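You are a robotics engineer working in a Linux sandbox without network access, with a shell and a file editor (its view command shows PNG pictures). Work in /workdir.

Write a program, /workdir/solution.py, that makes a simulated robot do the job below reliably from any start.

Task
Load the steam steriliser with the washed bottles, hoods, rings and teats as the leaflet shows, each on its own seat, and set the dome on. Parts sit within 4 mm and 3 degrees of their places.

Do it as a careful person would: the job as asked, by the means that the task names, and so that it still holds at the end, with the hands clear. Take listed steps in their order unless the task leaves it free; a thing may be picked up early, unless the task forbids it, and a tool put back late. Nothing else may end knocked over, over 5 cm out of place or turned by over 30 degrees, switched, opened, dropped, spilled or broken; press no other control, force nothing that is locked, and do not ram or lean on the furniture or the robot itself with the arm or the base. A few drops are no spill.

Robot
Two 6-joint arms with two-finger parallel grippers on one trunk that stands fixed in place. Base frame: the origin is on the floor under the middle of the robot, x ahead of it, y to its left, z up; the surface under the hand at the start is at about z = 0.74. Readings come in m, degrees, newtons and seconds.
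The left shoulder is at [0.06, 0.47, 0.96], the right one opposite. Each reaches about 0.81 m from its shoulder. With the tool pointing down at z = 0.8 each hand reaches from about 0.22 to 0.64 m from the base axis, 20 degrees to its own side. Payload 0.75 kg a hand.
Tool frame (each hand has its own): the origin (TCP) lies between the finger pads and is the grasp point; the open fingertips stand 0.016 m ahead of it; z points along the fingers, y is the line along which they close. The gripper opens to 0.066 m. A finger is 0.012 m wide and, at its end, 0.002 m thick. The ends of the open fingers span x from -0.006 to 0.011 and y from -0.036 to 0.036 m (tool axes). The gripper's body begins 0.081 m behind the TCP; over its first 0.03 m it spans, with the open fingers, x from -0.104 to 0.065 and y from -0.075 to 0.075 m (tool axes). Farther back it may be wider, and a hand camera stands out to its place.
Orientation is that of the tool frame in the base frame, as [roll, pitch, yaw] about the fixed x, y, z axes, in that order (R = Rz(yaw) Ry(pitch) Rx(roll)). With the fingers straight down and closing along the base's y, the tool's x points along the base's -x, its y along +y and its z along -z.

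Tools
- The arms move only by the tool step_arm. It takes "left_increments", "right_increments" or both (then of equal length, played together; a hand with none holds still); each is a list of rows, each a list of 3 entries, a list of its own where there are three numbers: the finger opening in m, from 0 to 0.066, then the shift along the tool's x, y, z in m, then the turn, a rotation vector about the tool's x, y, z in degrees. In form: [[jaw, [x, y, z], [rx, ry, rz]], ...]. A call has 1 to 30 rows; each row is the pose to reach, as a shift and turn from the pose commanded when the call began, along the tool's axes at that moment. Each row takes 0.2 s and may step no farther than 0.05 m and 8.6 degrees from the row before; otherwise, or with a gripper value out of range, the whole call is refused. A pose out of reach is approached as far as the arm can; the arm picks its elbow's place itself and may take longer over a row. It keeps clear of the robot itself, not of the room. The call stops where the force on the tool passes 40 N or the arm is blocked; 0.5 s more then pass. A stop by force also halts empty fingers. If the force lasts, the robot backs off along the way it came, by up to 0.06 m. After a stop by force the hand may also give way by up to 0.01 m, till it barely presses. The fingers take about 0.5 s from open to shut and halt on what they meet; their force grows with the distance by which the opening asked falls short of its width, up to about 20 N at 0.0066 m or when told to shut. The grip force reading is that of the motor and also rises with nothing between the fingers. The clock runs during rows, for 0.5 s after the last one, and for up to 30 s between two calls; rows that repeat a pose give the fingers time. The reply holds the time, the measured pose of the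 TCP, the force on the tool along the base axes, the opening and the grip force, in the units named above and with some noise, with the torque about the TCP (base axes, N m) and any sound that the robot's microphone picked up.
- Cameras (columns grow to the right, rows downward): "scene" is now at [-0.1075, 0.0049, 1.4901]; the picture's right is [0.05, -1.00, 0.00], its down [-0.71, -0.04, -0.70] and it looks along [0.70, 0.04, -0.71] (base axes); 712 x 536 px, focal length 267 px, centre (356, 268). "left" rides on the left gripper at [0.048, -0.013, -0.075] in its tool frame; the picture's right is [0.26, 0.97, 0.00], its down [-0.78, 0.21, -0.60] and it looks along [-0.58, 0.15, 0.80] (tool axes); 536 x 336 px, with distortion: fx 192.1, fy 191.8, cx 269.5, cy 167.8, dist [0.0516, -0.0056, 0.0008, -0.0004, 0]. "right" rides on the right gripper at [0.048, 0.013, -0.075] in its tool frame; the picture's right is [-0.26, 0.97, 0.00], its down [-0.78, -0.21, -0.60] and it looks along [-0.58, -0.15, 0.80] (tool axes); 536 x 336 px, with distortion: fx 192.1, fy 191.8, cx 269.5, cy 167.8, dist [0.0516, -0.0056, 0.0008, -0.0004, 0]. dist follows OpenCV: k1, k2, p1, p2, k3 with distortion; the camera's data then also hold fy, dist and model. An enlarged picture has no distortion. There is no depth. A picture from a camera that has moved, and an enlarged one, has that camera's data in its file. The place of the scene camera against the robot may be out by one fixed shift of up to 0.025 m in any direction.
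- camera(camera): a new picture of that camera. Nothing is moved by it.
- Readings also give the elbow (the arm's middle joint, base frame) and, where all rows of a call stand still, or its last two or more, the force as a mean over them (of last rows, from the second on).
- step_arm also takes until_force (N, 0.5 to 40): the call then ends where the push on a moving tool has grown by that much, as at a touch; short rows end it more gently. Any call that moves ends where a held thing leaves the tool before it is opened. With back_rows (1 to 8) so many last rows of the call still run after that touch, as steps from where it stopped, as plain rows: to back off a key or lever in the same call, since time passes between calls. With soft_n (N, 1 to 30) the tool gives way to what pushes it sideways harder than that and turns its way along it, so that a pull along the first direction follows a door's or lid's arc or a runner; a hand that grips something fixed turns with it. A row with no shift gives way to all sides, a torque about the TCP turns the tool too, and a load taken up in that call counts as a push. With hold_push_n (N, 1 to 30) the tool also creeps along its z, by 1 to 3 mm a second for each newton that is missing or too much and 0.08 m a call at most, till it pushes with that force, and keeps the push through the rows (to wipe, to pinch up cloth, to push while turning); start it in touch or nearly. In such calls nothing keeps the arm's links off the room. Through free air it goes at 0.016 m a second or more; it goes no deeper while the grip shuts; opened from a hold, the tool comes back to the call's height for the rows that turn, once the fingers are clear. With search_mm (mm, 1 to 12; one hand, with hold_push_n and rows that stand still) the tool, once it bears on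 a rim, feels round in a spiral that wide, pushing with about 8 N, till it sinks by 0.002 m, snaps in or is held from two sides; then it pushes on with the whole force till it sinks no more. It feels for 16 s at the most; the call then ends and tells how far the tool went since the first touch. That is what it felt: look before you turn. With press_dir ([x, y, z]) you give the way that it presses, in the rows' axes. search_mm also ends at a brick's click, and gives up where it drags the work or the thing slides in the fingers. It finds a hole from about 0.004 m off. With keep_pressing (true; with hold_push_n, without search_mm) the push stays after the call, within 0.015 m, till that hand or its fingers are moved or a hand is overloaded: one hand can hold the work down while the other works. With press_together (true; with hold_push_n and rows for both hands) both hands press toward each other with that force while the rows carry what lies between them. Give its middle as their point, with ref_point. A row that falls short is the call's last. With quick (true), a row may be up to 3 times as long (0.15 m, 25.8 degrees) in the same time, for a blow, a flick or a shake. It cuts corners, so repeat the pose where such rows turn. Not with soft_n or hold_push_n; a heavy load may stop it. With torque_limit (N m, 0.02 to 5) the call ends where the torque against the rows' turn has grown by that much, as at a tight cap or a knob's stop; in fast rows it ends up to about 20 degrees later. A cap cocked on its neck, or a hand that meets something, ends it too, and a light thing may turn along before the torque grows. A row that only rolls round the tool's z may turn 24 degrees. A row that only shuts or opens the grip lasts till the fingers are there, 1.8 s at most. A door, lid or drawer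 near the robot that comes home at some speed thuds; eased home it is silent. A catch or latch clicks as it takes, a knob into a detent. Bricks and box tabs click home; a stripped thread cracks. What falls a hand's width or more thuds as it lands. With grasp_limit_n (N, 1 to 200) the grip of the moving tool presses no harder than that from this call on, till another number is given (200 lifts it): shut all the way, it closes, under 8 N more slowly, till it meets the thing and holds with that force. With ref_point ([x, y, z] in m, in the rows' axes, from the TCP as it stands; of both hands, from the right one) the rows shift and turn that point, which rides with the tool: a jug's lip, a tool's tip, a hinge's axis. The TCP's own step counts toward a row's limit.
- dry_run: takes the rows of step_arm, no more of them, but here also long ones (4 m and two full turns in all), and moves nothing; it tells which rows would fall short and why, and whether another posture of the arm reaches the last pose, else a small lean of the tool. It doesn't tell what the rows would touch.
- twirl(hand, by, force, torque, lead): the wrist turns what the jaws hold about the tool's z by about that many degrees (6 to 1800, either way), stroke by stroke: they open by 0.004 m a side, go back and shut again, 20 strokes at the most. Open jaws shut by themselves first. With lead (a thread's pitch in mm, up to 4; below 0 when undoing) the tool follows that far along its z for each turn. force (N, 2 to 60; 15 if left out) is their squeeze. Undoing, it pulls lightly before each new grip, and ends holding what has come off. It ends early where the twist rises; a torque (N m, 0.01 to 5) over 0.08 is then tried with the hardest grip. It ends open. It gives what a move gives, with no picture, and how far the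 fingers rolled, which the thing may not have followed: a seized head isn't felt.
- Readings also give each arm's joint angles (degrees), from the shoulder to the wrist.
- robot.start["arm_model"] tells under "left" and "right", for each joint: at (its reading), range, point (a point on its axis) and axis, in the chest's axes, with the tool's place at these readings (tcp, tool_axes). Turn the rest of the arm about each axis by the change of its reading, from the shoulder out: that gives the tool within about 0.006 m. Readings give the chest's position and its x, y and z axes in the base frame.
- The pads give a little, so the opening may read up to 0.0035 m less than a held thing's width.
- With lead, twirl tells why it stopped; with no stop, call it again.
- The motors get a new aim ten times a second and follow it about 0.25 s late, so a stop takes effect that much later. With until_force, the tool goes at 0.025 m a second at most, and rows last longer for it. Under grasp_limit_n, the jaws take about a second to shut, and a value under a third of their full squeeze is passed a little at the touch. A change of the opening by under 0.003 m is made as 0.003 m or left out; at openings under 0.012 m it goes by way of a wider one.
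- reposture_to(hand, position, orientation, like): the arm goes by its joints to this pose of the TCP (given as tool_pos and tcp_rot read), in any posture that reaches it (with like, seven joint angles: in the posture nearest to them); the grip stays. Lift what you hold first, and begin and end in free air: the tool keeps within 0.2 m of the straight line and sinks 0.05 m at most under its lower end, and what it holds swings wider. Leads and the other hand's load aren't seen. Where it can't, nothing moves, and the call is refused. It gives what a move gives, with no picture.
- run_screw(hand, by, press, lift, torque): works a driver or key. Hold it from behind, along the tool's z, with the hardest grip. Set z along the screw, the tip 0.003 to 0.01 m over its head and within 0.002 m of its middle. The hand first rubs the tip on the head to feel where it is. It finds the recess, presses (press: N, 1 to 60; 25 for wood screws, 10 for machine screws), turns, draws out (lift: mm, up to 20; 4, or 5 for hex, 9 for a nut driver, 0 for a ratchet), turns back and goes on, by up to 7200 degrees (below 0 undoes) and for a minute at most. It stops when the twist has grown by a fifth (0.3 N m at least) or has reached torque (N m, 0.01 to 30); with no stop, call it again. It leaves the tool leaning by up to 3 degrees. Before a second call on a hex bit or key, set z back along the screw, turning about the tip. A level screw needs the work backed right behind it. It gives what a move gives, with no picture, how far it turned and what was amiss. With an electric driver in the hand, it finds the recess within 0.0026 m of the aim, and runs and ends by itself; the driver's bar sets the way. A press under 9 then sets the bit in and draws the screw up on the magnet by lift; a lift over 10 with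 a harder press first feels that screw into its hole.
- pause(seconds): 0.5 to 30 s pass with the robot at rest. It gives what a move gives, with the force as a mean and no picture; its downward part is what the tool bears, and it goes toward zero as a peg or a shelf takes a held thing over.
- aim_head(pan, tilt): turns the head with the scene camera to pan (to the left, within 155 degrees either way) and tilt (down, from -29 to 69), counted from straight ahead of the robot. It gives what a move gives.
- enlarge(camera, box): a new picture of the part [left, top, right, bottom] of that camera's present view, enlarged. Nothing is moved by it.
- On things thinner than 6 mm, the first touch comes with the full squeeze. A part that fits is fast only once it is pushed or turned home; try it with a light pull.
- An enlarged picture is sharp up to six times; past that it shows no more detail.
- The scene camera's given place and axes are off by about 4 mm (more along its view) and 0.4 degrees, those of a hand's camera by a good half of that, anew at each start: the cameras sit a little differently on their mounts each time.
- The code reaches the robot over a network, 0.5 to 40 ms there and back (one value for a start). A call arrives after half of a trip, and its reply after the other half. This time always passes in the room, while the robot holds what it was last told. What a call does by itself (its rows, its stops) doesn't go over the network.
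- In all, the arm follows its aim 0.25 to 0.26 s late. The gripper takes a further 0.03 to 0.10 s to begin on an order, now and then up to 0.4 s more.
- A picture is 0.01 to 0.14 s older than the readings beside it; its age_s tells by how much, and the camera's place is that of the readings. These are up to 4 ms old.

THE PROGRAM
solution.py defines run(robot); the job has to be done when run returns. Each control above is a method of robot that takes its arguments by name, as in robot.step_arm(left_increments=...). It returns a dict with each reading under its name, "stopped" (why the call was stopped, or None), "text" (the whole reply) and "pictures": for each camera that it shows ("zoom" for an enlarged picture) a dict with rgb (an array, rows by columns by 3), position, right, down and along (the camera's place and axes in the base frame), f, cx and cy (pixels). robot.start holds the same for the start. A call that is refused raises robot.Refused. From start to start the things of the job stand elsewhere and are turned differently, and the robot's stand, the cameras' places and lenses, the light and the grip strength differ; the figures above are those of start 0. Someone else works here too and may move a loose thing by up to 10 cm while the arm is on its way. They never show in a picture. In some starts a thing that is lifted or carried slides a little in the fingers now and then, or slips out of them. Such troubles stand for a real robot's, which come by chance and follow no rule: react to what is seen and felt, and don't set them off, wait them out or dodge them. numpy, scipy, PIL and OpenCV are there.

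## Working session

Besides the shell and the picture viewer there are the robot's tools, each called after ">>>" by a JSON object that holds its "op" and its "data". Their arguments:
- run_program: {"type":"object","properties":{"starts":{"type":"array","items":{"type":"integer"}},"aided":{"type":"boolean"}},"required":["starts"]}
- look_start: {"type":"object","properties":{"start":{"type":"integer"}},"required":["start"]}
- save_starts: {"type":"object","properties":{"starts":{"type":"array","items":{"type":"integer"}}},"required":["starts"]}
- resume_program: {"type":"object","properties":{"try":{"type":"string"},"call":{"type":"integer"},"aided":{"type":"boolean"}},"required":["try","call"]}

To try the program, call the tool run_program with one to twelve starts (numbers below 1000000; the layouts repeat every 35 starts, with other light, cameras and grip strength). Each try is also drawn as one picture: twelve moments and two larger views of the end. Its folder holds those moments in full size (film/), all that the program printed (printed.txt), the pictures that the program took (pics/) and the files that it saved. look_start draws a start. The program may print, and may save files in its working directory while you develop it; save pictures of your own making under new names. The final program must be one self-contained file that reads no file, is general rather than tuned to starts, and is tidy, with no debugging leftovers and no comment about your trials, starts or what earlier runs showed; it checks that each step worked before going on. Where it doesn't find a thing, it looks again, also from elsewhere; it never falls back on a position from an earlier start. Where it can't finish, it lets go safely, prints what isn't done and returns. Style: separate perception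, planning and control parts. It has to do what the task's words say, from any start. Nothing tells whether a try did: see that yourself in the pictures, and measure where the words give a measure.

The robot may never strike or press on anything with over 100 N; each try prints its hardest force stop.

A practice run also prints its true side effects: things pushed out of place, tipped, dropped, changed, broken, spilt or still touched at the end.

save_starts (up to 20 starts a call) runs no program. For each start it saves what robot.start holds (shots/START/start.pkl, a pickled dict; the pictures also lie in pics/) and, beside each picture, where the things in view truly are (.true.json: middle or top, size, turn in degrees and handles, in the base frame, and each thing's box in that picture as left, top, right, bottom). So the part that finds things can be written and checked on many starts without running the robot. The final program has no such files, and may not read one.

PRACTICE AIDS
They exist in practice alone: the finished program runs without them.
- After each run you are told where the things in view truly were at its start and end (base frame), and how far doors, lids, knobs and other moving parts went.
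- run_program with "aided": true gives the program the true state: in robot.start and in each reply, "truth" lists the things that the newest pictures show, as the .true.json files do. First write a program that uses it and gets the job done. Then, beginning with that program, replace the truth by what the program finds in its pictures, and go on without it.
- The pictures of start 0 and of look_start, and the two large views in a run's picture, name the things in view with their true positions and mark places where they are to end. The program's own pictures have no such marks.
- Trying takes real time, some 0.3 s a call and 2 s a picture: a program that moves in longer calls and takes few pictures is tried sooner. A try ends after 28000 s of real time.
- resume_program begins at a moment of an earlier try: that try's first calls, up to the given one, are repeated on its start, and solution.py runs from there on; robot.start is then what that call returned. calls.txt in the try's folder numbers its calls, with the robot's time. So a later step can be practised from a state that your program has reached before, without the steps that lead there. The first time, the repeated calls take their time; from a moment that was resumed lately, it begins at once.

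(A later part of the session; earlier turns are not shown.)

```bash
cd /workdir && cat src/70_job.py; cat dev/hooks.py dev/trace.py dev/common.py dev/ev.sh
```

```text
# =====================================================================================
# The job
# =====================================================================================

PARKED = {"left": pose([0.25, 0.55, 1.1], DOWN), "right": pose([0.25, -0.5, 1.1], DOWN)}
LEEWAY = 0.1        # how far someone else may move a thing while a hand is on its way
MOST_IDLE_ROUNDS = 8


def has_slid(local, planned):
    """Whether a thing sits in the hand so differently that the hand's way has to be planned again."""
    step = difference(inverse(local), inverse(planned))
    return norm(step[:3]) > 5 * MM or norm(step[3:]) > 5


class Job:
    def __init__(self, robot):
        self.room = Room()
        self.arms = [Arm(robot, side) for side in SIDES]
        self.eyes = Eyes(robot, self.arms, self.room)
        self.planner = Planner(self.arms, self.room)

    def travel(self, arm, goal, leeway=0.0):
        """Go by a clear way to a pose over the goal; tells whether the reach allowed that."""
        margin = TRAVEL_MARGIN + 2 * max(arm.uncertainty(arm.tool.place), arm.uncertainty(goal))
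        for sink in (0, max(arm.tool.position[2] - goal[2, 3], 0)):
            path, whole = self.planner.route(arm, raised(arm.tool.place, -sink), goal, margin,
                                             arm.held, arm.held and inverse(arm.held.local), leeway=leeway)
            if whole:
                break
        arm.follow(path, FAST)
        return whole

    def park(self, arm):
        if miss(arm.tool.place, PARKED[arm.side])[0] > 50:
            self.travel(arm, PARKED[arm.side], LEEWAY)

    def look_round(self, arm, unsure):
        """Take a hand picture; an empty hand, which is to go down among loose things, stops if one of them has gone."""
        picture = self.eyes.look(arm, unsure)
        if self.eyes.strays and not arm.held:
            raise Setback("a loose thing is not seen where it was, and may be in the way")
        return picture

    def approach(self, arm, goal, unsure=None):
        """Come to hover over the goal, with looks on the way until the hand's place is sure.

        A thing that may have been moved serves as a landmark only where the others are not enough.
        """
        for attempt in range(6):
            arrived = self.travel(arm, goal)
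            picture = self.look_round(arm, unsure if attempt < 2 else None)
            if arrived and arm.uncertainty(goal) < 3 * MM:
                return picture
        if not arm.held:
            arm.forget_calibration()
        raise Setback(f"the {arm.side} hand could not get its bearings")

    def take_bearings(self, arm, kind):
        """Look from one place after another until it is known where the hand truly is."""
        for lookout in self.planner.lookouts(arm, kind):
            if arm.calibration.lost:
                self.travel(arm, lookout, LEEWAY)
                self.eyes.look(arm)

    def rehearse(self, move):
        """Get the hand's bearings at the goal while it is empty, as a wide load will block its camera's view."""
        goal = move.goal @ move.grip
        if move.thing.kind.count == 1 and move.arm.uncertainty(goal) > 1.6 * MM:
            self.approach(move.arm, goal @ pose([0, 0, -60 * MM]))
            self.approach(move.arm, goal)

    def pick(self, move):
        arm, thing = move.arm, move.thing

        def sight(picture, shift):
            if not self.eyes.refit(thing, picture, standing_doubt(thing, shift)):
                raise Setback(f"the {thing.kind.name} is not where it was")

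        self.room.relabel(thing, move.start)
        viewpoint = self.planner.viewpoint(move)
        self.travel(arm, viewpoint, LEEWAY)
        self.look_round(arm, thing)
        sight(self.approach(arm, viewpoint, thing), 3)
        self.approach(arm, thing.place @ move.grip, thing)
        above = max(arm.tool.position[2] - (thing.place @ move.grip)[2, 3], 0)
        arm.bring(arm.tool, raised(thing.place @ move.grip, above), [2, 5, 2, 2])
        arm.bring(arm.tool, thing.place @ move.grip, [1.5, 1.5, 1.5, 2])
        sight(self.eyes.look(arm, thing), 1.5)
        if np.any(miss(arm.tool.place, thing.place @ move.grip) > [1.3, 1.5, 1.5, 2]):
            arm.bring(arm.tool, thing.place @ move.grip, [1.3, 1.5, 1.5, 2])
        arm.grasp(thing)
        arm.follow([raised(arm.tool.place, (lift_off(thing.kind) + 5) * MM)])
        self.check_grip(arm, self.eyes.look(arm))

    def check_grip(self, arm, picture):
        if not (arm.feels(arm.held.kind) and self.eyes.see_in_hand(arm, picture)):
            raise Setback(f"the {arm.held.kind.name} is not seen in the hand")

    def line_up(self, arm, goal, sideways):
        """Bring the held thing to a pose, and correct until the pictures show it there; False if it rises in the fingers."""
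        tolerances = np.array([sideways, 1.5, 1.2, 2])
        for _ in range(4):
            arm.bring(arm.held, goal, tolerances * 0.7)
            before = arm.held.position[2]
            self.check_grip(arm, self.eyes.look(arm))
            if arm.held.position[2] > before + 5 * MM:
                return False
            if np.all(miss(arm.held.place, goal) < tolerances):
                break
        return np.all(miss(arm.held.place, goal) < 2 * tolerances)

    def lower(self, arm, goal):
        """Bring the held thing down to its goal by stages; tells whether it got there."""
        arm.bring(arm.held, at_height(goal, arm.held.position[2]), [2, 5, 2, 2])
        stages = arm.held.kind.handling.stages
        return all(self.line_up(arm, raised(goal, height * MM), sideways) for height, sideways in stages)

    def kept_up(self, move, carrier):
        """The move, with its goal following what a new look shows of the seat's carrier."""
        goal = inverse(carrier.place) @ move.goal
        if not self.eyes.confirm(carrier, self.eyes.close_up(carrier)):
            self.eyes.survey()      # the way back must not be planned round its old place
            raise Setback(f"the {carrier.kind.name} is not where it was")
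        return move._replace(goal=carrier.place @ goal)

    def come_over(self, move, carrier):
        """Take the held thing well over its goal; tells the move as it stands after looks at the carrier before and after."""
        move = self.kept_up(move, carrier)
        self.travel(move.arm, move.goal @ move.grip, LEEWAY)
        return self.kept_up(move, carrier)

    def carry(self, move):
        """Bring the held thing to its goal, which is turned and approached anew whenever it has slid; tells that goal."""
        arm, grip, goal = move.arm, inverse(move.grip), move.goal
        for _ in range(4):
            if has_slid(arm.held.local, grip):
                grip, goal = arm.held.local, self.planner.turned_for_grip(arm, goal)
                if goal is None:
                    break
            self.check_grip(arm, self.approach(arm, goal @ inverse(arm.held.local)))
            if not has_slid(arm.held.local, grip) and self.lower(arm, goal):
                return goal
        raise Setback(f"the {arm.held.kind.name} does not go to its place in this grip")

    def put(self, arm, goal):
        """Let go of the held thing, and see that it stays at its goal."""
        thing = arm.held
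        arm.release()
        thing.local = goal
        pictures = [self.eyes.look(arm, thing)] + ([self.eyes.close_up(thing)] if thing.kind is DOME else [])
        fit = self.eyes.see_at_rest(thing, *pictures)
        if support(fit) > 0.35:
            thing.local = fit.local
        self.room.settle(thing)
        self.travel(arm, arm.tool.place)
        if not (support(fit) > 0.35 and thing.sits_on(goal)):
            raise Setback(f"the {thing.kind.name} is not seen to sit where it was put")

    def put_back(self, arm):
        """Set the held thing down where it was taken from, without relying on the cameras."""
        try:
            self.travel(arm, arm.taken_from @ inverse(arm.held.local), LEEWAY)
            arm.bring(arm.held, at_height(arm.taken_from, arm.held.position[2]), [2, 5, 2, 2])
            arm.bring(arm.held, raised(arm.taken_from, 1.5 * MM), [2, 1.5, 2, 2], tries=2)
        finally:
            arm.release()

    def stand_back(self):
        """Put back what the hands hold, and take them out of the way."""
        for arm in self.arms:
            if arm.held and arm.feels(arm.held.kind):
                self.put_back(arm)
            elif arm.held:
                self.room.remove(arm.held)
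                arm.release()
            self.park(arm)

    def search(self, kind):
        """Look for missing things with the hands' cameras."""
        for arm in self.arms:
            for lookout in self.planner.lookouts(arm, kind):
                if self.eyes.missing(kind):
                    self.travel(arm, lookout, LEEWAY)
                    self.eyes.find(kind, self.eyes.look(arm))
            self.park(arm)

    def do_step(self, kind):
        """Seat all things of one kind; each takes one move, or two if it is handed on."""
        self.search(kind)
        for _ in range(2 * kind.count):
            if not self.room.free_seats(kind):
                return
            if not self.room.loose(kind):
                raise Setback(f"a {kind.name} is not to be found")
            seat, carrier = self.planner.next_seat(kind)
            move = self.planner.next_move(self.room.loose(kind), seat)
            if move is None:
                for arm in self.arms:       # the reach is known better once the hands have their bearings
                    self.take_bearings(arm, kind)
                    self.park(arm)
                raise Setback(f"there is no way to bring a {kind.name} to its seat")
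            for arm in self.arms:
                if arm is not move.arm:
                    self.park(arm)
            move.arm.jaw = open_width(kind)
            self.take_bearings(move.arm, kind)
            self.rehearse(move)
            self.pick(move)
            self.put(move.arm, self.carry(self.come_over(move, carrier)))

    def run(self):
        """Work through the leaflet, with a new look after each step or setback; give up after many rounds without headway."""
        idle_rounds, least_left = 0, math.inf
        while idle_rounds < MOST_IDLE_ROUNDS:
            try:
                self.stand_back()
                self.eyes.survey()
                if not self.room.undone():
                    print("The steriliser is loaded and its dome is on.")
                    return
                self.do_step(self.room.undone()[0][0])
            except Setback as setback:
                print(f"Setback: {setback}.")
            left = sum(count for _, count in self.room.undone())
            idle_rounds, least_left = 0 if left < least_left else idle_rounds + 1, min(left, least_left)
        with contextlib.suppress(Setback):
            self.stand_back()
        print("Not done:", ", ".join(f"{count} x {kind.name}" for kind, count in self.room.undone()))


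def run(robot):
    Job(robot).run()
# ---- development hooks (not part of the final program)
import pickle, time
np.set_printoptions(precision=4, suppress=True, linewidth=170)
LOG = []
class Recorder:
    def __init__(s, robot):
        s._r = robot; s.start = robot.start; s.Refused = robot.Refused; s.n = 0; s.clock = 0; s.truth = robot.start.get('truth')
    def __getattr__(s, name):
        def call(**kw):
            r = getattr(s._r, name)(**kw); s.n += 1; s.clock = r.get('clock', s.clock); s.last = r
            if r.get('truth'): s.truth = r['truth']
            LOG.append(('call', s.n, name, kw, {k: (v if k != 'pictures' else {c: {a: b for a, b in d.items() if a != 'rgb'} for c, d in v.items()}) for k, v in r.items()}))
            return r
        return call
def draw(picture, things, others, scale=1.5, gamma=0.7, cover=True):
    im = (255 * (np.clip(picture.rgb[:, :, ::-1], 0, 255) / 255.) ** gamma).astype('uint8')
    if cover:
        c, _ = cv2.findContours(picture.covered, cv2.RETR_LIST, cv2.CHAIN_APPROX_NONE); cv2.drawContours(im, c, -1, (0, 160, 0), 1)
    im = cv2.resize(im, None, fx=scale, fy=scale, interpolation=cv2.INTER_CUBIC)
    for t in things:
        o = Outline(picture, t, others)
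        if not len(o): continue
        off, sure = o.match(2)
        for i, px in enumerate(o.pixels):
            c = (0, 0, 255) if sure[i] < 0.4 else (255, 0, 0) if abs(off[i]) < 1.2 else (0, 255, 255)
            cv2.circle(im, tuple((((px + 0.5) * scale - 0.5) * 8).astype(int).tolist()), 8, c, -1, cv2.LINE_AA, 3)
    return im
NAMES = {'steriliser': 'steriliser', 'rack': 'rack', 'hood': 'hood', 'bottle': 'bottle', 'ring': 'ring', 'teat': 'teat', 'dome': 'dome'}
def versus_truth(things, truth):
    if not truth: return
    S = [t for t in truth if 'steriliser' in t['name'] and 'dome' not in t['name']]
    own = [t for t in things if t.kind is STERILISER]
    off = own[0].position[:2] - S[0]['centre'][:2] if S and own else np.zeros(2)
    print('world offset', (off * 1000).round(1))
    for t in things:
        c = [u for u in truth if t.kind.name in u['name']]
        if not c: print('  ', t.kind.name, t.position); continue
        u = min(c, key=lambda u: norm(t.position[:2] - off - u['centre'][:2]))
        print('  ', t.kind.name, t.position, 'err', ((t.position[:2] - off - u['centre'][:2]) * 1000).round(1), 'yaw', round(bearing(t.place[:3, 0]), 1), u['yaw'] + 90)
# ---- development tracing (not part of the final program)
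import traceback
STATE = {'robot': None, 'count': 0, 'limit': 99, 'pics': True}
_print = print
def print(*a):
    with open('trace.txt', 'a') as f: _print(*a, file=f)
    if a and isinstance(a[0], str) and not a[0].startswith('['): _print(*a)
def tag(): return '[%d %.0fs]' % (STATE['robot'].n, STATE['robot'].clock)
def fm(v, k=1): return '(' + ' '.join('%.*f' % (k, x) for x in v) + ')'
def tw(d): return fm(np.r_[d[:3] * 1000, d[3:]])
_locate = locate
LAST = {}
def locate(frame, unknowns, *a):
    LAST['prev'] = LAST.get('fit'); LAST['fit'] = _locate(frame, unknowns, *a); LAST['U'] = unknowns; LAST.setdefault('all', []).append(LAST['fit'])
    return LAST['fit']
def snapshot(eyes):
    return dict(things=[(t.kind.name, t.place.copy(), [a.side for a in eyes.arms if a.tool is t.parent]) for t in eyes.room],
                arms={a.side: (a.tool.place.copy(), a.camera.local.copy(), a.reading.copy(), a.opening) for a in eyes.arms}, scene=eyes.scene_camera.place.copy())
def patch(cls, name):
    def deco(f):
        old = getattr(cls, name); setattr(cls, name, lambda *a, **k: f(old, *a, **k))
    return deco
@patch(Eyes, 'orient')
def _(old, self, arm, picture, landmarks):
    LAST['all'] = []; before = arm.tool.place; ok = old(self, arm, picture, landmarks); f = max(LAST['all'], key=lambda f: support(f) - 0.005 * norm(f.change) ** 2)
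    if len(LAST['all']) > 1: print(tag(), 'LOCK', fm([support(f) for f in LAST['all']], 2))
    print(tag(), '  orient', arm.side[0], ok, 'sup %.2f n %d chi %.1f' % (support(f), sum(f.found.values()), norm(f.change)), tw(difference(f.local, before)), 'sd', tw(np.sqrt(np.diag(LAST['U'] @ f.covariance @ LAST['U'].T))))
    LOG.append(('state', STATE['robot'].n, 'orient', snapshot(self)))
    LAST['pic'] = picture
    return ok
@patch(Eyes, 'refit')
def _(old, self, thing, picture, unknowns, *a, **k):
    before = thing.place; ok = old(self, thing, picture, unknowns, *a, **k); f = LAST['fit']
    after = f.local if thing.parent is None else thing.parent.place @ f.local
    print(tag(), '  refit', thing.kind.name, 'held' if any(a.held is thing for a in self.arms) else '', 'scene' if picture.camera is self.scene_camera else '', ok, 'sup %.2f n %d chi %.1f' % (support(f), sum(f.found.values()), norm(f.change)), tw(difference(after, before)), 'sd', fm(np.sqrt(np.diag(f.covariance)) * np.linalg.norm(unknowns * np.c_[[1e3, 1e3, 1e3, 1, 1, 1]], axis=0)))
    LOG.append(('state', STATE['robot'].n, 'refit', snapshot(self)))
    if STATE['pics']: cv2.imwrite('v%03d.jpg' % STATE['robot'].n, draw(picture, self.room, self.room, 1.5 if picture.size[0] < 600 else 1))
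    return ok
@patch(Arm, 'bring')
def _(old, self, frame, goal, *a, **k):
    n = STATE['robot'].n; r = old(self, frame, goal, *a, **k)
    print(tag(), '  bring', STATE['robot'].n - n, 'calls, z %.1f' % (goal[2, 3] * 1000 - 740), 'left', tw(difference(goal, frame.place)), 'F', STATE['robot'].last[self.side + '_wrist_force'], 'jaw %.1f' % (self.opening * 1000))
    return r
@patch(Arm, 'set_jaw')
def _(old, self, opening, **k):
    r = old(self, opening, **k); l = STATE['robot'].last
    print(tag(), '  jaw', opening, k, '->', self.opening, l[self.side + '_finger_force'])
    return r
@patch(Job, 'travel')
def _(old, self, arm, goal, *a, **k):
    u = arm.uncertainty(goal); r = old(self, arm, goal, *a, **k)
    print(tag(), '  travel', arm.side[0], r, 'sigma %.1f' % (u * 1000), 'left', tw(difference(goal, arm.tool.place)))
    return r
class Enough(BaseException): pass
@patch(Job, 'pick')
def _(old, self, move):
    if STATE['count'] >= STATE['limit']:
        for arm in self.arms: self.park(arm)
        raise Enough()
    STATE['count'] += 1; STATE['job'] = self; STATE['move'] = move
    print(tag(), 'PICK', move.thing.kind.name, move.arm.side, 'tilt %.0f yaws %.0f %.0f' % (180 - tilt_of(move.grip), bearing(move.start[:3, 0]), bearing(move.goal[:3, 0])), fm(move.start[:3, 3], 3), '->', fm(move.goal[:3, 3], 3))
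    return old(self, move)
@patch(Job, 'lower')
def _(old, self, arm, goal):
    t = arm.held
    print(tag(), 'PUT', t.kind.name, '' if norm(difference(goal, STATE['move'].goal)[3:]) < 4 else 'REPLANNED', 'grip error', tw(difference(t.local, inverse(STATE['move'].grip))))
    STATE['goal'] = goal; r = old(self, arm, goal)
    if not r: print(tag(), 'LOWER FAILED')
    return r
@patch(Eyes, 'see_in_hand')
def _(old, self, arm, picture):
    t = arm.held; grip = arm.grip; fits = []
    self.fit = lambda *a: fits.append(Eyes.fit(self, *a)) or fits[-1]
    r = old(self, arm, picture); del self.fit
    print(tag(), '  inhand', t.kind.name, r, 'SLID' if arm.grip is not grip and t.kind is not DOME else '', *('sup %.2f chi %.1f %s' % (support(f), norm(f.change), tw(difference(f.local, grip))) for f in fits[:2]), 'n', fits[0].expected[t], 'sq %.3f' % (t.squash + .03 * fits[0].change[6:].sum()))
    LOG.append(('state', STATE['robot'].n, 'refit', snapshot(self)))
    if t.kind is not DOME: cv2.imwrite('v%03d.jpg' % STATE['robot'].n, draw(picture, self.room, self.room))
    return r
@patch(Eyes, 'see_at_rest')
def _(old, self, thing, *pictures):
    r = old(self, thing, *pictures); a, b = LAST['prev'], LAST['fit']
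    if STATE.get('survey'):
        LAST['gone'].append('%s%s %.2f/%.2f %.1f%s' % (thing.kind.name[:3], '*' if self.room.is_seated(thing) else '', support(a), support(b), miss(r.local, thing.local)[0], ' ASKEW %s' % fm(miss(r.local, thing.local)) if r is b else ''))
        return r
    print(tag(), 'REST', thing.kind.name, 'ASKEW' if r is b else '', 'level %.2f askew %.2f n %d' % (support(a), support(b), b.expected[thing]), fm(miss(a.local, STATE['goal'])), 'askew', fm(miss(b.local, STATE['goal'])), 'sd %.1f' % b.spread[3:5].max())
    cv2.imwrite('v%03d.jpg' % STATE['robot'].n, draw(pictures[0], self.room, self.room))
    home = thing.local; thing.local = r.local; LOG.append(('state', STATE['robot'].n, 'rest', snapshot(self))); thing.local = home
    return r
@patch(Eyes, 'confirm')
def _(old, self, thing, picture):
    inside = STATE.get('survey'); STATE['survey'] = True; before = thing.place
    if not inside: LAST['gone'] = []
    r = old(self, thing, picture); STATE['survey'] = inside
    if not r: LAST['gone'].append('GONE')
    if not inside: print(tag(), '  carrier', *LAST['gone'], tw(difference(thing.place, before)))
    return r
@patch(Eyes, 'scene_picture')
def _(old, self, points):
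    LAST['scene'] = old(self, points); return LAST['scene']
@patch(Eyes, 'survey')
def _(old, self):
    LAST['gone'] = []; STATE['survey'] = True
    try: old(self); p = LAST['scene']
    finally: STATE['survey'] = False
    print(tag(), 'SURVEY', len(self.room), '|'.join(LAST['gone']))
    LOG.append(('state', STATE['robot'].n, 'survey', snapshot(self)))
    cv2.imwrite('s%03d.jpg' % STATE['robot'].n, draw(p, self.room, self.room, 1))
    return p
_init = Setback.__init__
def _setback(self, *a):
    _init(self, *a); print(tag(), 'SETBACK', *a)
Setback.__init__ = _setback
_run = run
def run(robot):
    robot = STATE['robot'] = Recorder(robot); t = time.time()
    try: _run(robot)
    except Enough: pass
    except BaseException: print(traceback.format_exc())
    finally:
        pickle.dump((LOG, robot.start), open('log.pkl', 'wb'))
        for e in LOG:
            if e[0] == 'call' and (e[4].get('stopped') or 'sound' in e[4].get('text', '')): print('NOTE', e[1], e[4].get('stopped'), [l for l in e[4]['text'].splitlines() if 'sound' in l])
        print('END', tag(), 'real %.0f' % (time.time() - t))
import pickle,glob,json,sys,os,time
for _f in sorted(glob.glob('/workdir/src/*.py')): exec(open(_f).read())
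exec(open('/workdir/dev/hooks.py').read().split('# ---- patches')[0])
sys.path.insert(0,'/workdir/dev')
from mont import montage
def load_run(run):
    run=glob.glob(f'/workdir/runs/{run}')[0]
    log,start=pickle.load(open(run+'/log.pkl','rb'))
    return run,log,start
def pic_data(run,entry):
    (c,d),=entry[4]['pictures'].items()
    f=glob.glob(f'{run}/pics/{entry[1]+1:03d}_{c}.*g')[0]
    return {**d,'rgb':cv2.imread(f)[:,:,::-1].copy()}
def mosaic(run,entries):
    ds=[pic_data(run,e) for e in entries]
    cols=sum(d['cy']==ds[0]['cy'] for d in ds)
    return {**ds[0],'rgb':np.vstack([np.hstack([d['rgb'] for d in ds[i:i+cols]]) for i in range(0,len(ds),cols)])}
KINDS={k.name:k for k in (TRAY,STERILISER,RACK,DOME,HOOD,BOTTLE,RING,TEAT)}
def truth_things(truth):
    out=[]
    for t in truth:
        k=[k for n,k in KINDS.items() if n in t['name']][-1] if 'dome' not in t['name'] else DOME
        out.append(Thing(k,upright([*t['centre'][:2],TABLE+(k.count>1)*.004],t['yaw']+90 if k.period else 0)))
    return out
def ba(make,G,free,views,its=(5,3,2,2),spread_=None):
    """make(G)->list of shapes (one per thing in each view); views: (picture, things, frame, unknowns)"""
    for reach in its:
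        H=np.eye(len(free))*.05; g=np.zeros(len(free)); keep=[]; st=[]
        base=make(G); alts=[make({**G,k:G[k]+1e-4}) for k in free]
        for pic,things,shown,frame,U in views:
            for t in things:
                if t.kind.name in base: t.shape=base[t.kind.name]
            A=np.eye(U.shape[1]); B=np.zeros((U.shape[1],len(free))); bp=np.zeros(U.shape[1]); home=frame.local
            for t in shown:
                o=Outline(pic,t,things)
                if len(o)<5: continue
                off,sure=o.match(reach); eye=inverse(o.place())[:3,3]; Jp=[]
                for u in U.T:
                    frame.local=twisted(home,u*1e-4); Jp.append(np.sum((o.project()-o.pixels)*o.normals,1)/1e-4)
                frame.local=home; Jp=np.array(Jp).T; Jg=np.zeros((len(o),len(free)))
                if t.kind.name in base:
                    allp=t.shape.edges(eye).points; idx=[np.argmin(np.abs(allp-p).sum(1)) for p in o.points]
                    for i,a in enumerate(alts):
                        q=a[t.kind.name].edges(eye).points
                        if len(q)==len(allp): Jg[:,i]=np.sum((pic.project(apply(o.place(),q[idx]))-o.pixels)*o.normals,1)/1e-4
                w=sure**2/(1+(off/max(.6,reach/2))**2)**2
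                A+=Jp.T@(w[:,None]*Jp); B+=Jp.T@(w[:,None]*Jg); bp+=Jp.T@(w*off); H+=Jg.T@(w[:,None]*Jg); g+=Jg.T@(w*off)
                st.append((np.sqrt((w*off**2).sum()/(w.sum()+1e-9)),((sure>.4)&(abs(off)<1.2)).mean()))
            Ai=np.linalg.inv(A); H-=B.T@Ai@B; g-=B.T@Ai@bp; keep.append((frame,U,Ai,B,bp))
        d=np.linalg.solve(H,g)
        for k,x in zip(free,d): G[k]+=x
        for frame,U,Ai,B,bp in keep: frame.local=twisted(frame.local,U@(Ai@(bp-B@d)))
    print('rms,support',np.mean(st,0)); print(', '.join(f'{k}={G[k]:.2f}({s:.2f})' for k,s in zip(free,np.sqrt(np.diag(np.linalg.inv(H))))))
def pic_files(run,log):
    calls=[e for e in log if e[0]=='call' and e[2] in('camera','enlarge')]
    files=sorted((f for f in glob.glob(run+'/pics/*.png') if not os.path.basename(f).startswith('000')),key=lambda f:int(os.path.basename(f).split('_')[0]))
    return {c[1]:(c,f) for c,f in zip(calls,files)}
def data_of(entry):
    c,f=entry; (k,d),=c[4]['pictures'].items()
    return {**d,'rgb':cv2.imread(f)[:,:,::-1].copy()}
def restore(snap,entry):
    """things, tools, picture of a logged state"""
    side=entry[0][3]['camera']; tools={s:Frame(v[0].copy()) for s,v in snap['arms'].items()}
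    things=[]
    for n,p,par in snap['things']:
        t=Thing(KINDS[n],p.copy())
        if par: t.attach(tools[par[0]])
        things.append(t)
    pic=Picture(data_of(entry),Frame(snap['arms'][side][1].copy(),tools[side]))
    for prism in finger_prisms(snap['arms'][side][3]): pic.cover(apply(tools[side].place,prism.reshape(-1,3)))
    return things,tools,pic
def scene_of(run,log,n,snap):
    P=pic_files(run,log); es=[]
    while n in P and P[n][0][2]=='enlarge': es.insert(0,P[n]); n-=1
    ds=[data_of(e) for e in es]
    cols=sum(d['cy']==ds[0]['cy'] for d in ds)
    d={**ds[0],'rgb':np.vstack([np.hstack([d['rgb'] for d in ds[i:i+cols]]) for i in range(0,len(ds),cols)])}
    return Picture(d,Frame(snap['scene'].copy()))
def things_of(snap): return Room(Thing(KINDS[n],p.copy()) for n,p,_ in snap['things'])
for d in runs/$1_start*; do echo "== $d"; grep -E "SETBACK|SLID|REPLANNED|LOWER|NOTE|END|Traceback|ASKEW" $d/trace.txt | cut -c1-${2:-170}; done
```

```bash
cd /workdir && cat src/25_things.py; cat src/20_outline.py
```

```text
# =====================================================================================
# The things of the job (mm, from each thing's foot)
# =====================================================================================

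TABLE = 0.74
TRAY_FLOOR, TRAY_HALF = 4.0, 157.0
FLOOR = 60.2                    # the steriliser's floor
FLANGE = FLOOR + 98.0           # the ledge on its post
PADS = [polar(71.43, angle)[:2] for angle in range(0, 360, 90)]
PEGS = [polar(71.43, angle)[:2] for angle in range(45, 360, 90)]
DISCS = [polar(63, angle)[:2] for angle in range(0, 360, 90)]
COLLARS = [polar(65, angle)[:2] for angle in range(45, 360, 90)]

# shape: all edges; mark: the round ones, to search by; bulk: cylinders (x, y, z0, z1, r) to keep clear of;
# radius: of its footprint; period: the turn after which it looks the same (0 if round).
Kind = namedtuple("Kind", "name shape mark bulk radius period count handling")
# width, height: where the fingers take it; squeeze: N; lift: how far it must rise to be free of its seat;
# stages: (height over the seat, sideways tolerance) at which it is lined up on the way down; soft: it gives in a grip;
# depth: how much deeper than usual it goes between the fingers; flattest: the tilt up to which the hand stays clear of it.
Handling = namedtuple("Handling", "width height squeeze lift stages soft depth flattest", defaults=[False, 0, 90])


def make_kind(name, shape, bulk, handling=None, mark=None, period=0, count=4):
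    bulk = np.array(bulk, float) * MM
    return Kind(name, shape, mark or shape, bulk, bulk[:, 4].max(), period, count, handling)


def tray_kind():
    floor = [(0, 0, 0, TRAY_FLOOR, 1.3 * TRAY_HALF)]
    lip = [(*(rot([0, 0, turn]) @ [TRAY_HALF, along, 0])[:2], 0, 11, 5)
           for turn in range(0, 360, 90) for along in range(-152, 153, 8)]
    pegs = [(112, y, 0, 34, 6) for y in range(-111, 112, 74)]
    return make_kind("tray", Shape([Block([(158.4, 0), (159.6, 11)], SLATE, 6)]), floor + lip + pegs, period=90, count=1)


def steriliser_kind():
    pad = [(0, 0), (20.38, 0), (20.38, 5.1), (17.3, 8.1), (0, 8.1)]
    peg = [(0, 0), (13.44, 0), (13.44, 7.2), (4.85, 20.5), (3.9, 50), (0, 50)]
    post = [(0, 0), (8.8, 0), (8.8, 85.7), (19.83, 96), (19.83, 98), (0, 98)]
    turned = [([(r, FLOOR + z) for r, z in profile], centre)
              for profile, centres in ((pad, PADS), (peg, PEGS), (post, [(0, 0)])) for centre in centres]
    rim = [Circle(111.97, FLOOR + 8, BRIGHT, spacing=6), Circle(107.07, FLOOR + 8, BRIGHT, (-1, 0), spacing=6)]
    features = [*rim, Block([(6, FLANGE), (6, FLOOR + 120), (3, FLOOR + 125)], GREEN, 1.5),
                *(Circle(20.5 + 10.61 * i, FLOOR, LINE, spacing=6) for i in range(8)),
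                *(Lathe(profile, GREEN, centre) for profile, centre in turned)]
    opaque = [*solid([(107.07, FLOOR), (107.07, FLOOR + 8)], hollow=True), *solid([(6, FLANGE), (6, 180)]),
              *solid([(110, 0), (110, FLOOR - 1)]), *(row for profile, centre in turned for row in solid(profile, centre))]
    bulk = [(0, 0, 0, FLOOR + 8, 116), (0, 0, FLOOR, 185, 8.8), (0, 0, FLOOR, FLANGE, 20),
            *((*centre, FLOOR, FLOOR + 50, 5) for centre in PEGS), *((*centre, FLOOR, FLOOR + 15, 12) for centre in PEGS)]
    mark = Shape([Circle(107.07, FLOOR + 8, WHITE, (-1, 0)), rim[0], Lathe(turned[-1][0], GREEN)])
    return make_kind("steriliser", Shape(features, opaque), bulk, mark=mark, period=90, count=1)


def rack_kind():
    plate = [(0, 0), (90, 0), (90, 4), (0, 4)]
    disc = [(0, 4), (17.9, 4), (17.9, 9), (15.1, 12), (0, 12)]
    collar = [(13, 4), (15.93, 4), (15.93, 9.6), (12, 9.6), (12, 4), (13, 4)]
    features = [Lathe(plate, GREEN, spacing=5), Block([(11.9, 4), (11.9, 45)], DARK), Block([(6.7, 45), (6.7, 45.01)], DARK),
                *(Lathe(disc, WHITE, centre) for centre in DISCS), *(Lathe(collar, WHITE, centre) for centre in COLLARS)]
    opaque = [*solid(plate), *solid([(12, 4), (12, 44)]), *(row for centre in DISCS for row in solid(disc, centre))]
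    bulk = [(0, 0, 0, 4, 90), (0, 0, 4, 45, 14), *((*centre, 4, 12, 18) for centre in DISCS),
            *((*centre, 4, 9.7, 16) for centre in COLLARS)]
    handling = Handling(23.8, 32, 200, 29, [(34, 1.2), (12, 1.0), (2, 2.0)], flattest=56)
    return make_kind("rack", Shape(features, opaque), bulk, handling, Shape(features[:1]), period=90, count=1)


def dome_kind():
    band = [(104, 0), (105.8, 0), (105.8, 14), (102.8, 14), (102.8, 0), (104, 0)]
    knob = [(0, 160), (13.65, 160), (16.7, 184), (15, 187), (0, 187)]
    shape = Shape([Lathe(band, GREEN, spacing=6), Lathe(knob, GREEN, spacing=2)], solid(knob))
    stages = [(160, 3.0), (110, 2.0), (96, 1.2), (52, 1.5), (12, 1.5), (2, 2.5)]
    bulk = [(0, 0, 0, 160, 106), (0, 0, 160, 187, 16.9)]
    return make_kind("dome", shape, bulk, Handling(32, 175, 200, 152, stages, depth=5, flattest=56), count=1)


def hood_kind():
    features = [Circle(24.7, 0, PURPLE, (1, -1), face=(1, 0)), Circle(24.7, 8.8, PURPLE, (-1, 1), face=(1, 0)),
                Circle(24.7, 8.8, LILAC, (1, 1), spacing=6, face=(-1, 0.01)),
                Circle(22.1, 8.8, LILAC, (-1, 0), spacing=6, face=(-1, 0.01))]
    shape = Shape(features, clear=solid([(24.7, 0), (23.5, 30), (14, 47)]))
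    return make_kind("hood", shape, [(0, 0, 0, 36, 25), (0, 0, 36, 47, 20)], Handling(49, 22, 10, 9, [(11, 1.5), (1.5, 2.3)]),
                     Shape(features[:2]))


def bottle_kind():
    features = [Circle(radius, height, PURPLE, (0, way), face=(1, 0))
                for radius, height, way in ((25.7, 21.9, -1), (26.55, 32.5, 1), (26.55, 82.9, -1), (26.55, 87.7, 1))]
    shape = Shape(features, clear=solid([(17.5, 0), (17.5, 14), (26.5, 27), (26.5, 92)]))
    return make_kind("bottle", shape, [(0, 0, 0, 20, 19), (0, 0, 20, 92, 26.5)],
                     Handling(53, 76, 12, 54, [(58, 3.0), (16, 1.5), (2, 2.0)]))


def ring_kind():
    profile = [(0, 0), (23.25, 0), (23.25, 11), (21.3, 11), (21.3, 19.5), (20.45, 20.4), (0, 20.4)]
    shape = Shape([Lathe(profile, PURPLE), Circle(13.67, 20.4, BRIGHT, (-1, 0))], solid(profile))
    return make_kind("ring", shape, [(0, 0, 0, 20.4, 23.25)], Handling(46.5, 10, 12, 9, [(11, 1.5), (1.5, 2.3)]))


def teat_kind():
    profile = [(0, 3.65), (18.25, 3.65), (18.25, 6.3), (12.2, 6.3), (12.2, 18.4), (11.5, 20), (4.9, 27.5), (4.95, 34.3),
               (5.73, 37.7), (3.7, 41.3), (0, 42)]
    bulk = [(0, 0, 0, 6.3, 18.25), (0, 0, 6.3, 23, 12.2), (0, 0, 23, 42, 6)]
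    return make_kind("teat", Shape([Lathe(profile, AMBER, spacing=2)], solid(profile)), bulk,
                     Handling(24.4, 16, 8, 5, [(6, 0.9), (1, 1.6)], soft=True))


TRAY, STERILISER, RACK, DOME = tray_kind(), steriliser_kind(), rack_kind(), dome_kind()
HOOD, BOTTLE, RING, TEAT = hood_kind(), bottle_kind(), ring_kind(), teat_kind()

# The leaflet's steps: what is placed, what carries its seats, where these lie, and the height of its foot.
LEAFLET = [
    (HOOD, STERILISER, PADS, FLOOR),
    (BOTTLE, STERILISER, PEGS, FLOOR),
    (RACK, STERILISER, [(0, 0)], FLANGE),
    (RING, RACK, DISCS, 4.0),
    (TEAT, RACK, COLLARS, 6.0),
    (DOME, STERILISER, [(0, 0)], FLOOR),
]
SEATED = np.array([3.2, 2.5, 3.0, 2.5])     # the most that a thing may miss its seat by, as `miss` tells it


class Thing(Frame):
    """A thing in the room; it rides on a hand while held and on its carrier once seated."""

    def __init__(self, kind, local, parent=None, shape=None):
        super().__init__(local, parent)
        self.kind, self.shape = kind, shape or kind.shape

    def sits_on(self, seat):
        off = inverse(seat) @ self.place
        turn = abs(wrap(bearing(off[:3, 0]), self.kind.period)) if self.kind.period else 0.0
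        return bool(np.all([norm(off[:2, 3]) / MM, abs(off[2, 3]) / MM, tilt_of(off), turn] < SEATED))


class Room(list):
    """The things whose places are known."""

    def of_kind(self, kind):
        return [thing for thing in self if thing.kind is kind]

    def ground(self, position):
        """The point of the table, or of the tray's floor, under a position."""
        on_tray = any(np.abs(apply(inverse(tray.place), position)[:2]).max() < TRAY_HALF * MM for tray in self.of_kind(TRAY))
        return np.array([*position[:2], TABLE + on_tray * TRAY_FLOOR * MM])

    def is_taken(self, position, radius):
        return any(norm(position[:2] - thing.position[:2]) < 0.8 * (radius + thing.kind.radius)
                   for thing in self if thing.kind is not TRAY)

    def seats(self, kind):
        """The poses in which things of this kind are to end, each with its carrier."""
        return [(carrier.place @ pose(np.array([*spot, height]) * MM), carrier)
                for placed, carrying, spots, height in LEAFLET if placed is kind
                for carrier in self.of_kind(carrying) for spot in spots]

    def is_seated(self, thing):
        return any(thing.sits_on(seat) for seat, _ in self.seats(thing.kind))

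    def riders(self, carrier):
        return [thing for thing in self if thing.parent is carrier]

    def stack(self, carrier):
        """The carrier and all that moves along with it."""
        return [carrier, *(thing for rider in self.riders(carrier) for thing in self.stack(rider))]

    def relabel(self, thing, place):
        """Describe a thing by another pose in which it looks the same; what rides on it stays where it is."""
        places = {rider: rider.place for rider in self.riders(thing)}
        thing.parent, thing.local = None, place
        for rider in places:
            rider.local = inverse(place) @ places[rider]

    def is_covered(self, thing):
        """Whether the thing is seated under the rack or the dome."""
        steps = [kind for kind, *_ in LEAFLET]
        return self.is_seated(thing) and any(self.is_seated(cover) for kind in (RACK, DOME) for cover in self.of_kind(kind)
                                             if steps.index(kind) > steps.index(thing.kind))

    def is_loose(self, thing):
        return thing.kind.handling is not None and not self.is_seated(thing)

    def loose(self, kind):
        return list(filter(self.is_loose, self.of_kind(kind)))

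    def free_seats(self, kind):
        return [(seat, carrier) for seat, carrier in self.seats(kind)
                if not any(thing.sits_on(seat) for thing in self.of_kind(kind))]

    def undone(self):
        """For each step of the leaflet that is not finished: the kind and how many of it are not seated."""
        counts = [(kind, kind.count - sum(map(self.is_seated, self.of_kind(kind)))) for kind, *_ in LEAFLET]
        return [(kind, count) for kind, count in counts if count]

    def settle(self, thing):
        """Let a thing that was seen on a seat, or upright on the ground, rest level there; a seated one rides along."""
        thing.attach(None)
        yaw = bearing(thing.place[:3, 0])
        ground = upright([*thing.position[:2], TABLE] if thing.kind is TRAY else self.ground(thing.position), yaw)
        for seat, carrier in [(ground, None), *self.seats(thing.kind)]:
            if thing.sits_on(seat):
                thing.local = upright([*thing.position[:2], seat[2, 3]], yaw)
                thing.attach(carrier)
# =====================================================================================
# Shapes: the edges that a thing shows to a camera, and what it hides
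# =====================================================================================

# An edge is told by a contrast: weights of log red, green and blue, and the step that counts as sure.
GREEN, PURPLE, LILAC, AMBER, SLATE, WHITE, DARK, BRIGHT, LINE = range(9)
CONTRASTS = np.array([
    [-1.0, 1.0, 0.0, 0.12],
    [0.0, -1.0, 1.0, 0.16],
    [0.0, -1.0, 1.0, 0.08],
    [1.0, 0.0, -1.0, 0.35],
    [-1.0, 0.0, 1.0, 0.30],
    [1.0, -1.0, 0.0, 0.16],
    [-0.33, -0.34, -0.33, 0.35],
    [0.33, 0.34, 0.33, 0.25],
    [0.33, 0.34, 0.33, 0.10],
])
Edges = namedtuple("Edges", "points tangents outward kinds facing")


def revolve(radial, axial, angles):
    return np.stack(np.broadcast_arrays(radial * np.cos(angles), radial * np.sin(angles), axial), -1)


def spread(length, spacing):
    count = max(1, int(length / spacing + 0.5))
    return (np.arange(count) + 0.5) / count


class Circle:
    """A circular edge round a vertical axis; `outward` is (radial, axial) and points off the colour."""

    def __init__(self, radius, height, kind, outward=(1, 0), centre=(0, 0), spacing=3, face=(0, 1)):
        angles = 2 * np.pi * spread(2 * np.pi * radius, spacing)
        self.points = (revolve(radius, height, angles) + [*centre, 0]) * MM
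        self.tangents = revolve(1.0, 0.0, angles + np.pi / 2)
        self.outward = revolve(*outward, angles)
        self.face = revolve(*face, angles)
        self.kinds = np.full(len(angles), kind)

    def edges(self, eye):
        facing = np.sum(self.face * (eye - self.points), 1) > 0
        return Edges(self.points, self.tangents, self.outward, self.kinds, facing)


class Lathe:
    """Outline of a turned shape. The profile (radius, height in mm) runs outward, up and inward."""

    def __init__(self, profile, kind, centre=(0, 0), spacing=3):
        self.profile = np.array(profile, float) * MM
        self.centre = np.array([*centre, 0.0]) * MM
        self.kind = kind
        steps = np.diff(self.profile, axis=0)
        lengths = np.linalg.norm(steps, axis=1)
        normals = np.c_[steps[:, 1], -steps[:, 0]] / lengths[:, None]
        corners = []
        for i in range(1, len(steps)):
            if steps[i - 1, 0] * steps[i, 1] > steps[i - 1, 1] * steps[i, 0]:
                angles = 2 * np.pi * spread(2 * np.pi * self.profile[i, 0], spacing * MM)
                corners.append([revolve(*self.profile[i], angles), revolve(1.0, 0.0, angles + np.pi / 2),
                                revolve(*normals[i - 1], angles), revolve(*normals[i], angles)])
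        self.corners = [np.concatenate(column) for column in zip(*corners)]
        self.walls = np.array([[*(self.profile[i] + share * steps[i]), *normals[i], side]
                               for i in np.flatnonzero(normals[:, 0] > 0.05)
                               for share in spread(lengths[i], spacing * MM) for side in (-1, 1)])

    def edges(self, eye):
        eye = eye - self.centre
        points, tangents, before, after = self.corners
        grazed = (np.sum(before * (eye - points), 1) > 0) != (np.sum(after * (eye - points), 1) > 0)
        radius, height, radial, axial, side = self.walls.T
        cosine = (radial * radius - axial * (eye[2] - height)) / (radial * max(math.hypot(*eye[:2]), 1e-6))
        angles = math.atan2(eye[1], eye[0]) + side * np.arccos(np.clip(cosine, -1, 1))
        points = np.r_[points, revolve(radius, height, angles)] + self.centre
        return Edges(points, np.r_[tangents, revolve(-axial, radial, angles)],
                     np.r_[before + after, revolve(radial, axial, angles)],
                     np.full(len(points), self.kind), np.r_[grazed, np.abs(cosine) < 0.95])


class Block:
    """Outline of a square shape. The profile is (half width, height) in mm, from the bottom up."""

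    def __init__(self, profile, kind, spacing=2):
        self.kind = kind
        profile = np.array([(0, profile[0][1]), *profile, (0, profile[-1][1])], float)
        steps = np.diff(profile, axis=0)
        normals = np.c_[steps[:, 1], -steps[:, 0]] / np.linalg.norm(steps, axis=1, keepdims=True)
        rows = []
        for side in np.arange(4) * np.pi / 2:
            def corner(level, turn):
                return revolve(profile[level, 0] * math.sqrt(2), profile[level, 1], side + turn * np.pi / 4)

            for i in range(1, len(profile) - 1):
                face = revolve(*normals[i], side)
                rows.append([corner(i, -1), corner(i, 1), revolve(*normals[i - 1], side), face])
                if i < len(profile) - 2:
                    rows.append([corner(i, 1), corner(i + 1, 1), face, revolve(*normals[i], side + np.pi / 2)])
        self.samples = np.array([[(start + share * (end - start)) * MM, (end - start) / norm(end - start), one, other]
                                 for start, end, one, other in rows for share in spread(norm(end - start), spacing)])

    def edges(self, eye):
        points, tangents, one, other = np.moveaxis(self.samples, 1, 0)
        grazed = (np.sum(one * (eye - points), 1) > 0) != (np.sum(other * (eye - points), 1) > 0)
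        return Edges(points, tangents, one + other, np.full(len(points), self.kind), grazed)


class Wire:
    """Straight edges, each given as (start, end, outward) in mm."""

    def __init__(self, segments, kind, spacing=1.5):
        self.kind = kind
        self.samples = np.array([[(start + share * (end - start)) * MM, (end - start) / norm(end - start), outward]
                                 for start, end, outward in np.array(segments, float)
                                 for share in spread(norm(end - start), spacing)])

    def edges(self, eye):
        points, tangents, outward = np.moveaxis(self.samples, 1, 0)
        return Edges(points, tangents, outward, np.full(len(points), self.kind), np.ones(len(points), bool))


def solid(profile, centre=(0, 0), hollow=False):
    """Rows (x, y, z0, z1, r0, r1, hollow) of the cone frusta under a profile."""
    return [[*centre, z0, z1, r0, r1, hollow] for (r0, z0), (r1, z1) in zip(profile, profile[1:]) if z1 > z0]


def hidden_by(frusta, points, eye):
    """Which of the points cannot be seen from the eye for the frusta."""
    x, y, z0, z1, r0, r1, hollow = frusta.T[:, None, :]
    ray = eye - points
    rise = np.where(np.abs(ray[:, 2:]) < 1e-9, 1e-9, ray[:, 2:])
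    skin = 1.5 * MM / np.linalg.norm(ray, axis=1, keepdims=True)
    enter, leave = np.sort([(z0 - points[:, 2:]) / rise, (z1 - points[:, 2:]) / rise], axis=0)
    enter, leave = np.maximum(enter, skin), np.minimum(leave, 1.0)
    slope = (r1 - r0) / (z1 - z0)
    radius = r0 + slope * (points[:, 2:] - z0) - 0.4 * MM * (1 - hollow)
    dx, dy = points[:, :1] - x, points[:, 1:2] - y
    a = ray[:, :1] ** 2 + ray[:, 1:2] ** 2 - (slope * rise) ** 2
    b = dx * ray[:, :1] + dy * ray[:, 1:2] - radius * slope * rise
    nearest = np.clip(-b / np.where(a > 1e-12, a, 1e-12), enter, leave)
    depth = np.array([(a * t + 2 * b) * t + dx**2 + dy**2 - radius**2 for t in (enter, nearest, leave)])
    return ((enter < leave) & (depth.min(0) < 0) & ((hollow == 0) | (depth.max(0) > 0))).any(1)


class Shape:
    """What a thing looks like. Opaque frusta hide all edges, clear ones those of other things."""

    def __init__(self, features, opaque=(), clear=()):
        self.features = features
        self.opaque, self.body = (np.array(rows, float).reshape(-1, 7) * ([MM] * 6 + [1])
                                  for rows in (opaque, [*opaque, *clear]))
        points = np.r_[self.edges(np.array([1.0, 0.0, 1.0])).points, self.body[:, [4, 1, 2]], self.body[:, [5, 1, 3]]]
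        self.middle = (points[:, 2].min() + points[:, 2].max()) / 2 * UP
        self.radius = np.linalg.norm(points - self.middle, axis=1).max()

    def edges(self, eye):
        return Edges(*(np.concatenate(column) for column in zip(*(each.edges(eye) for each in self.features))))
```

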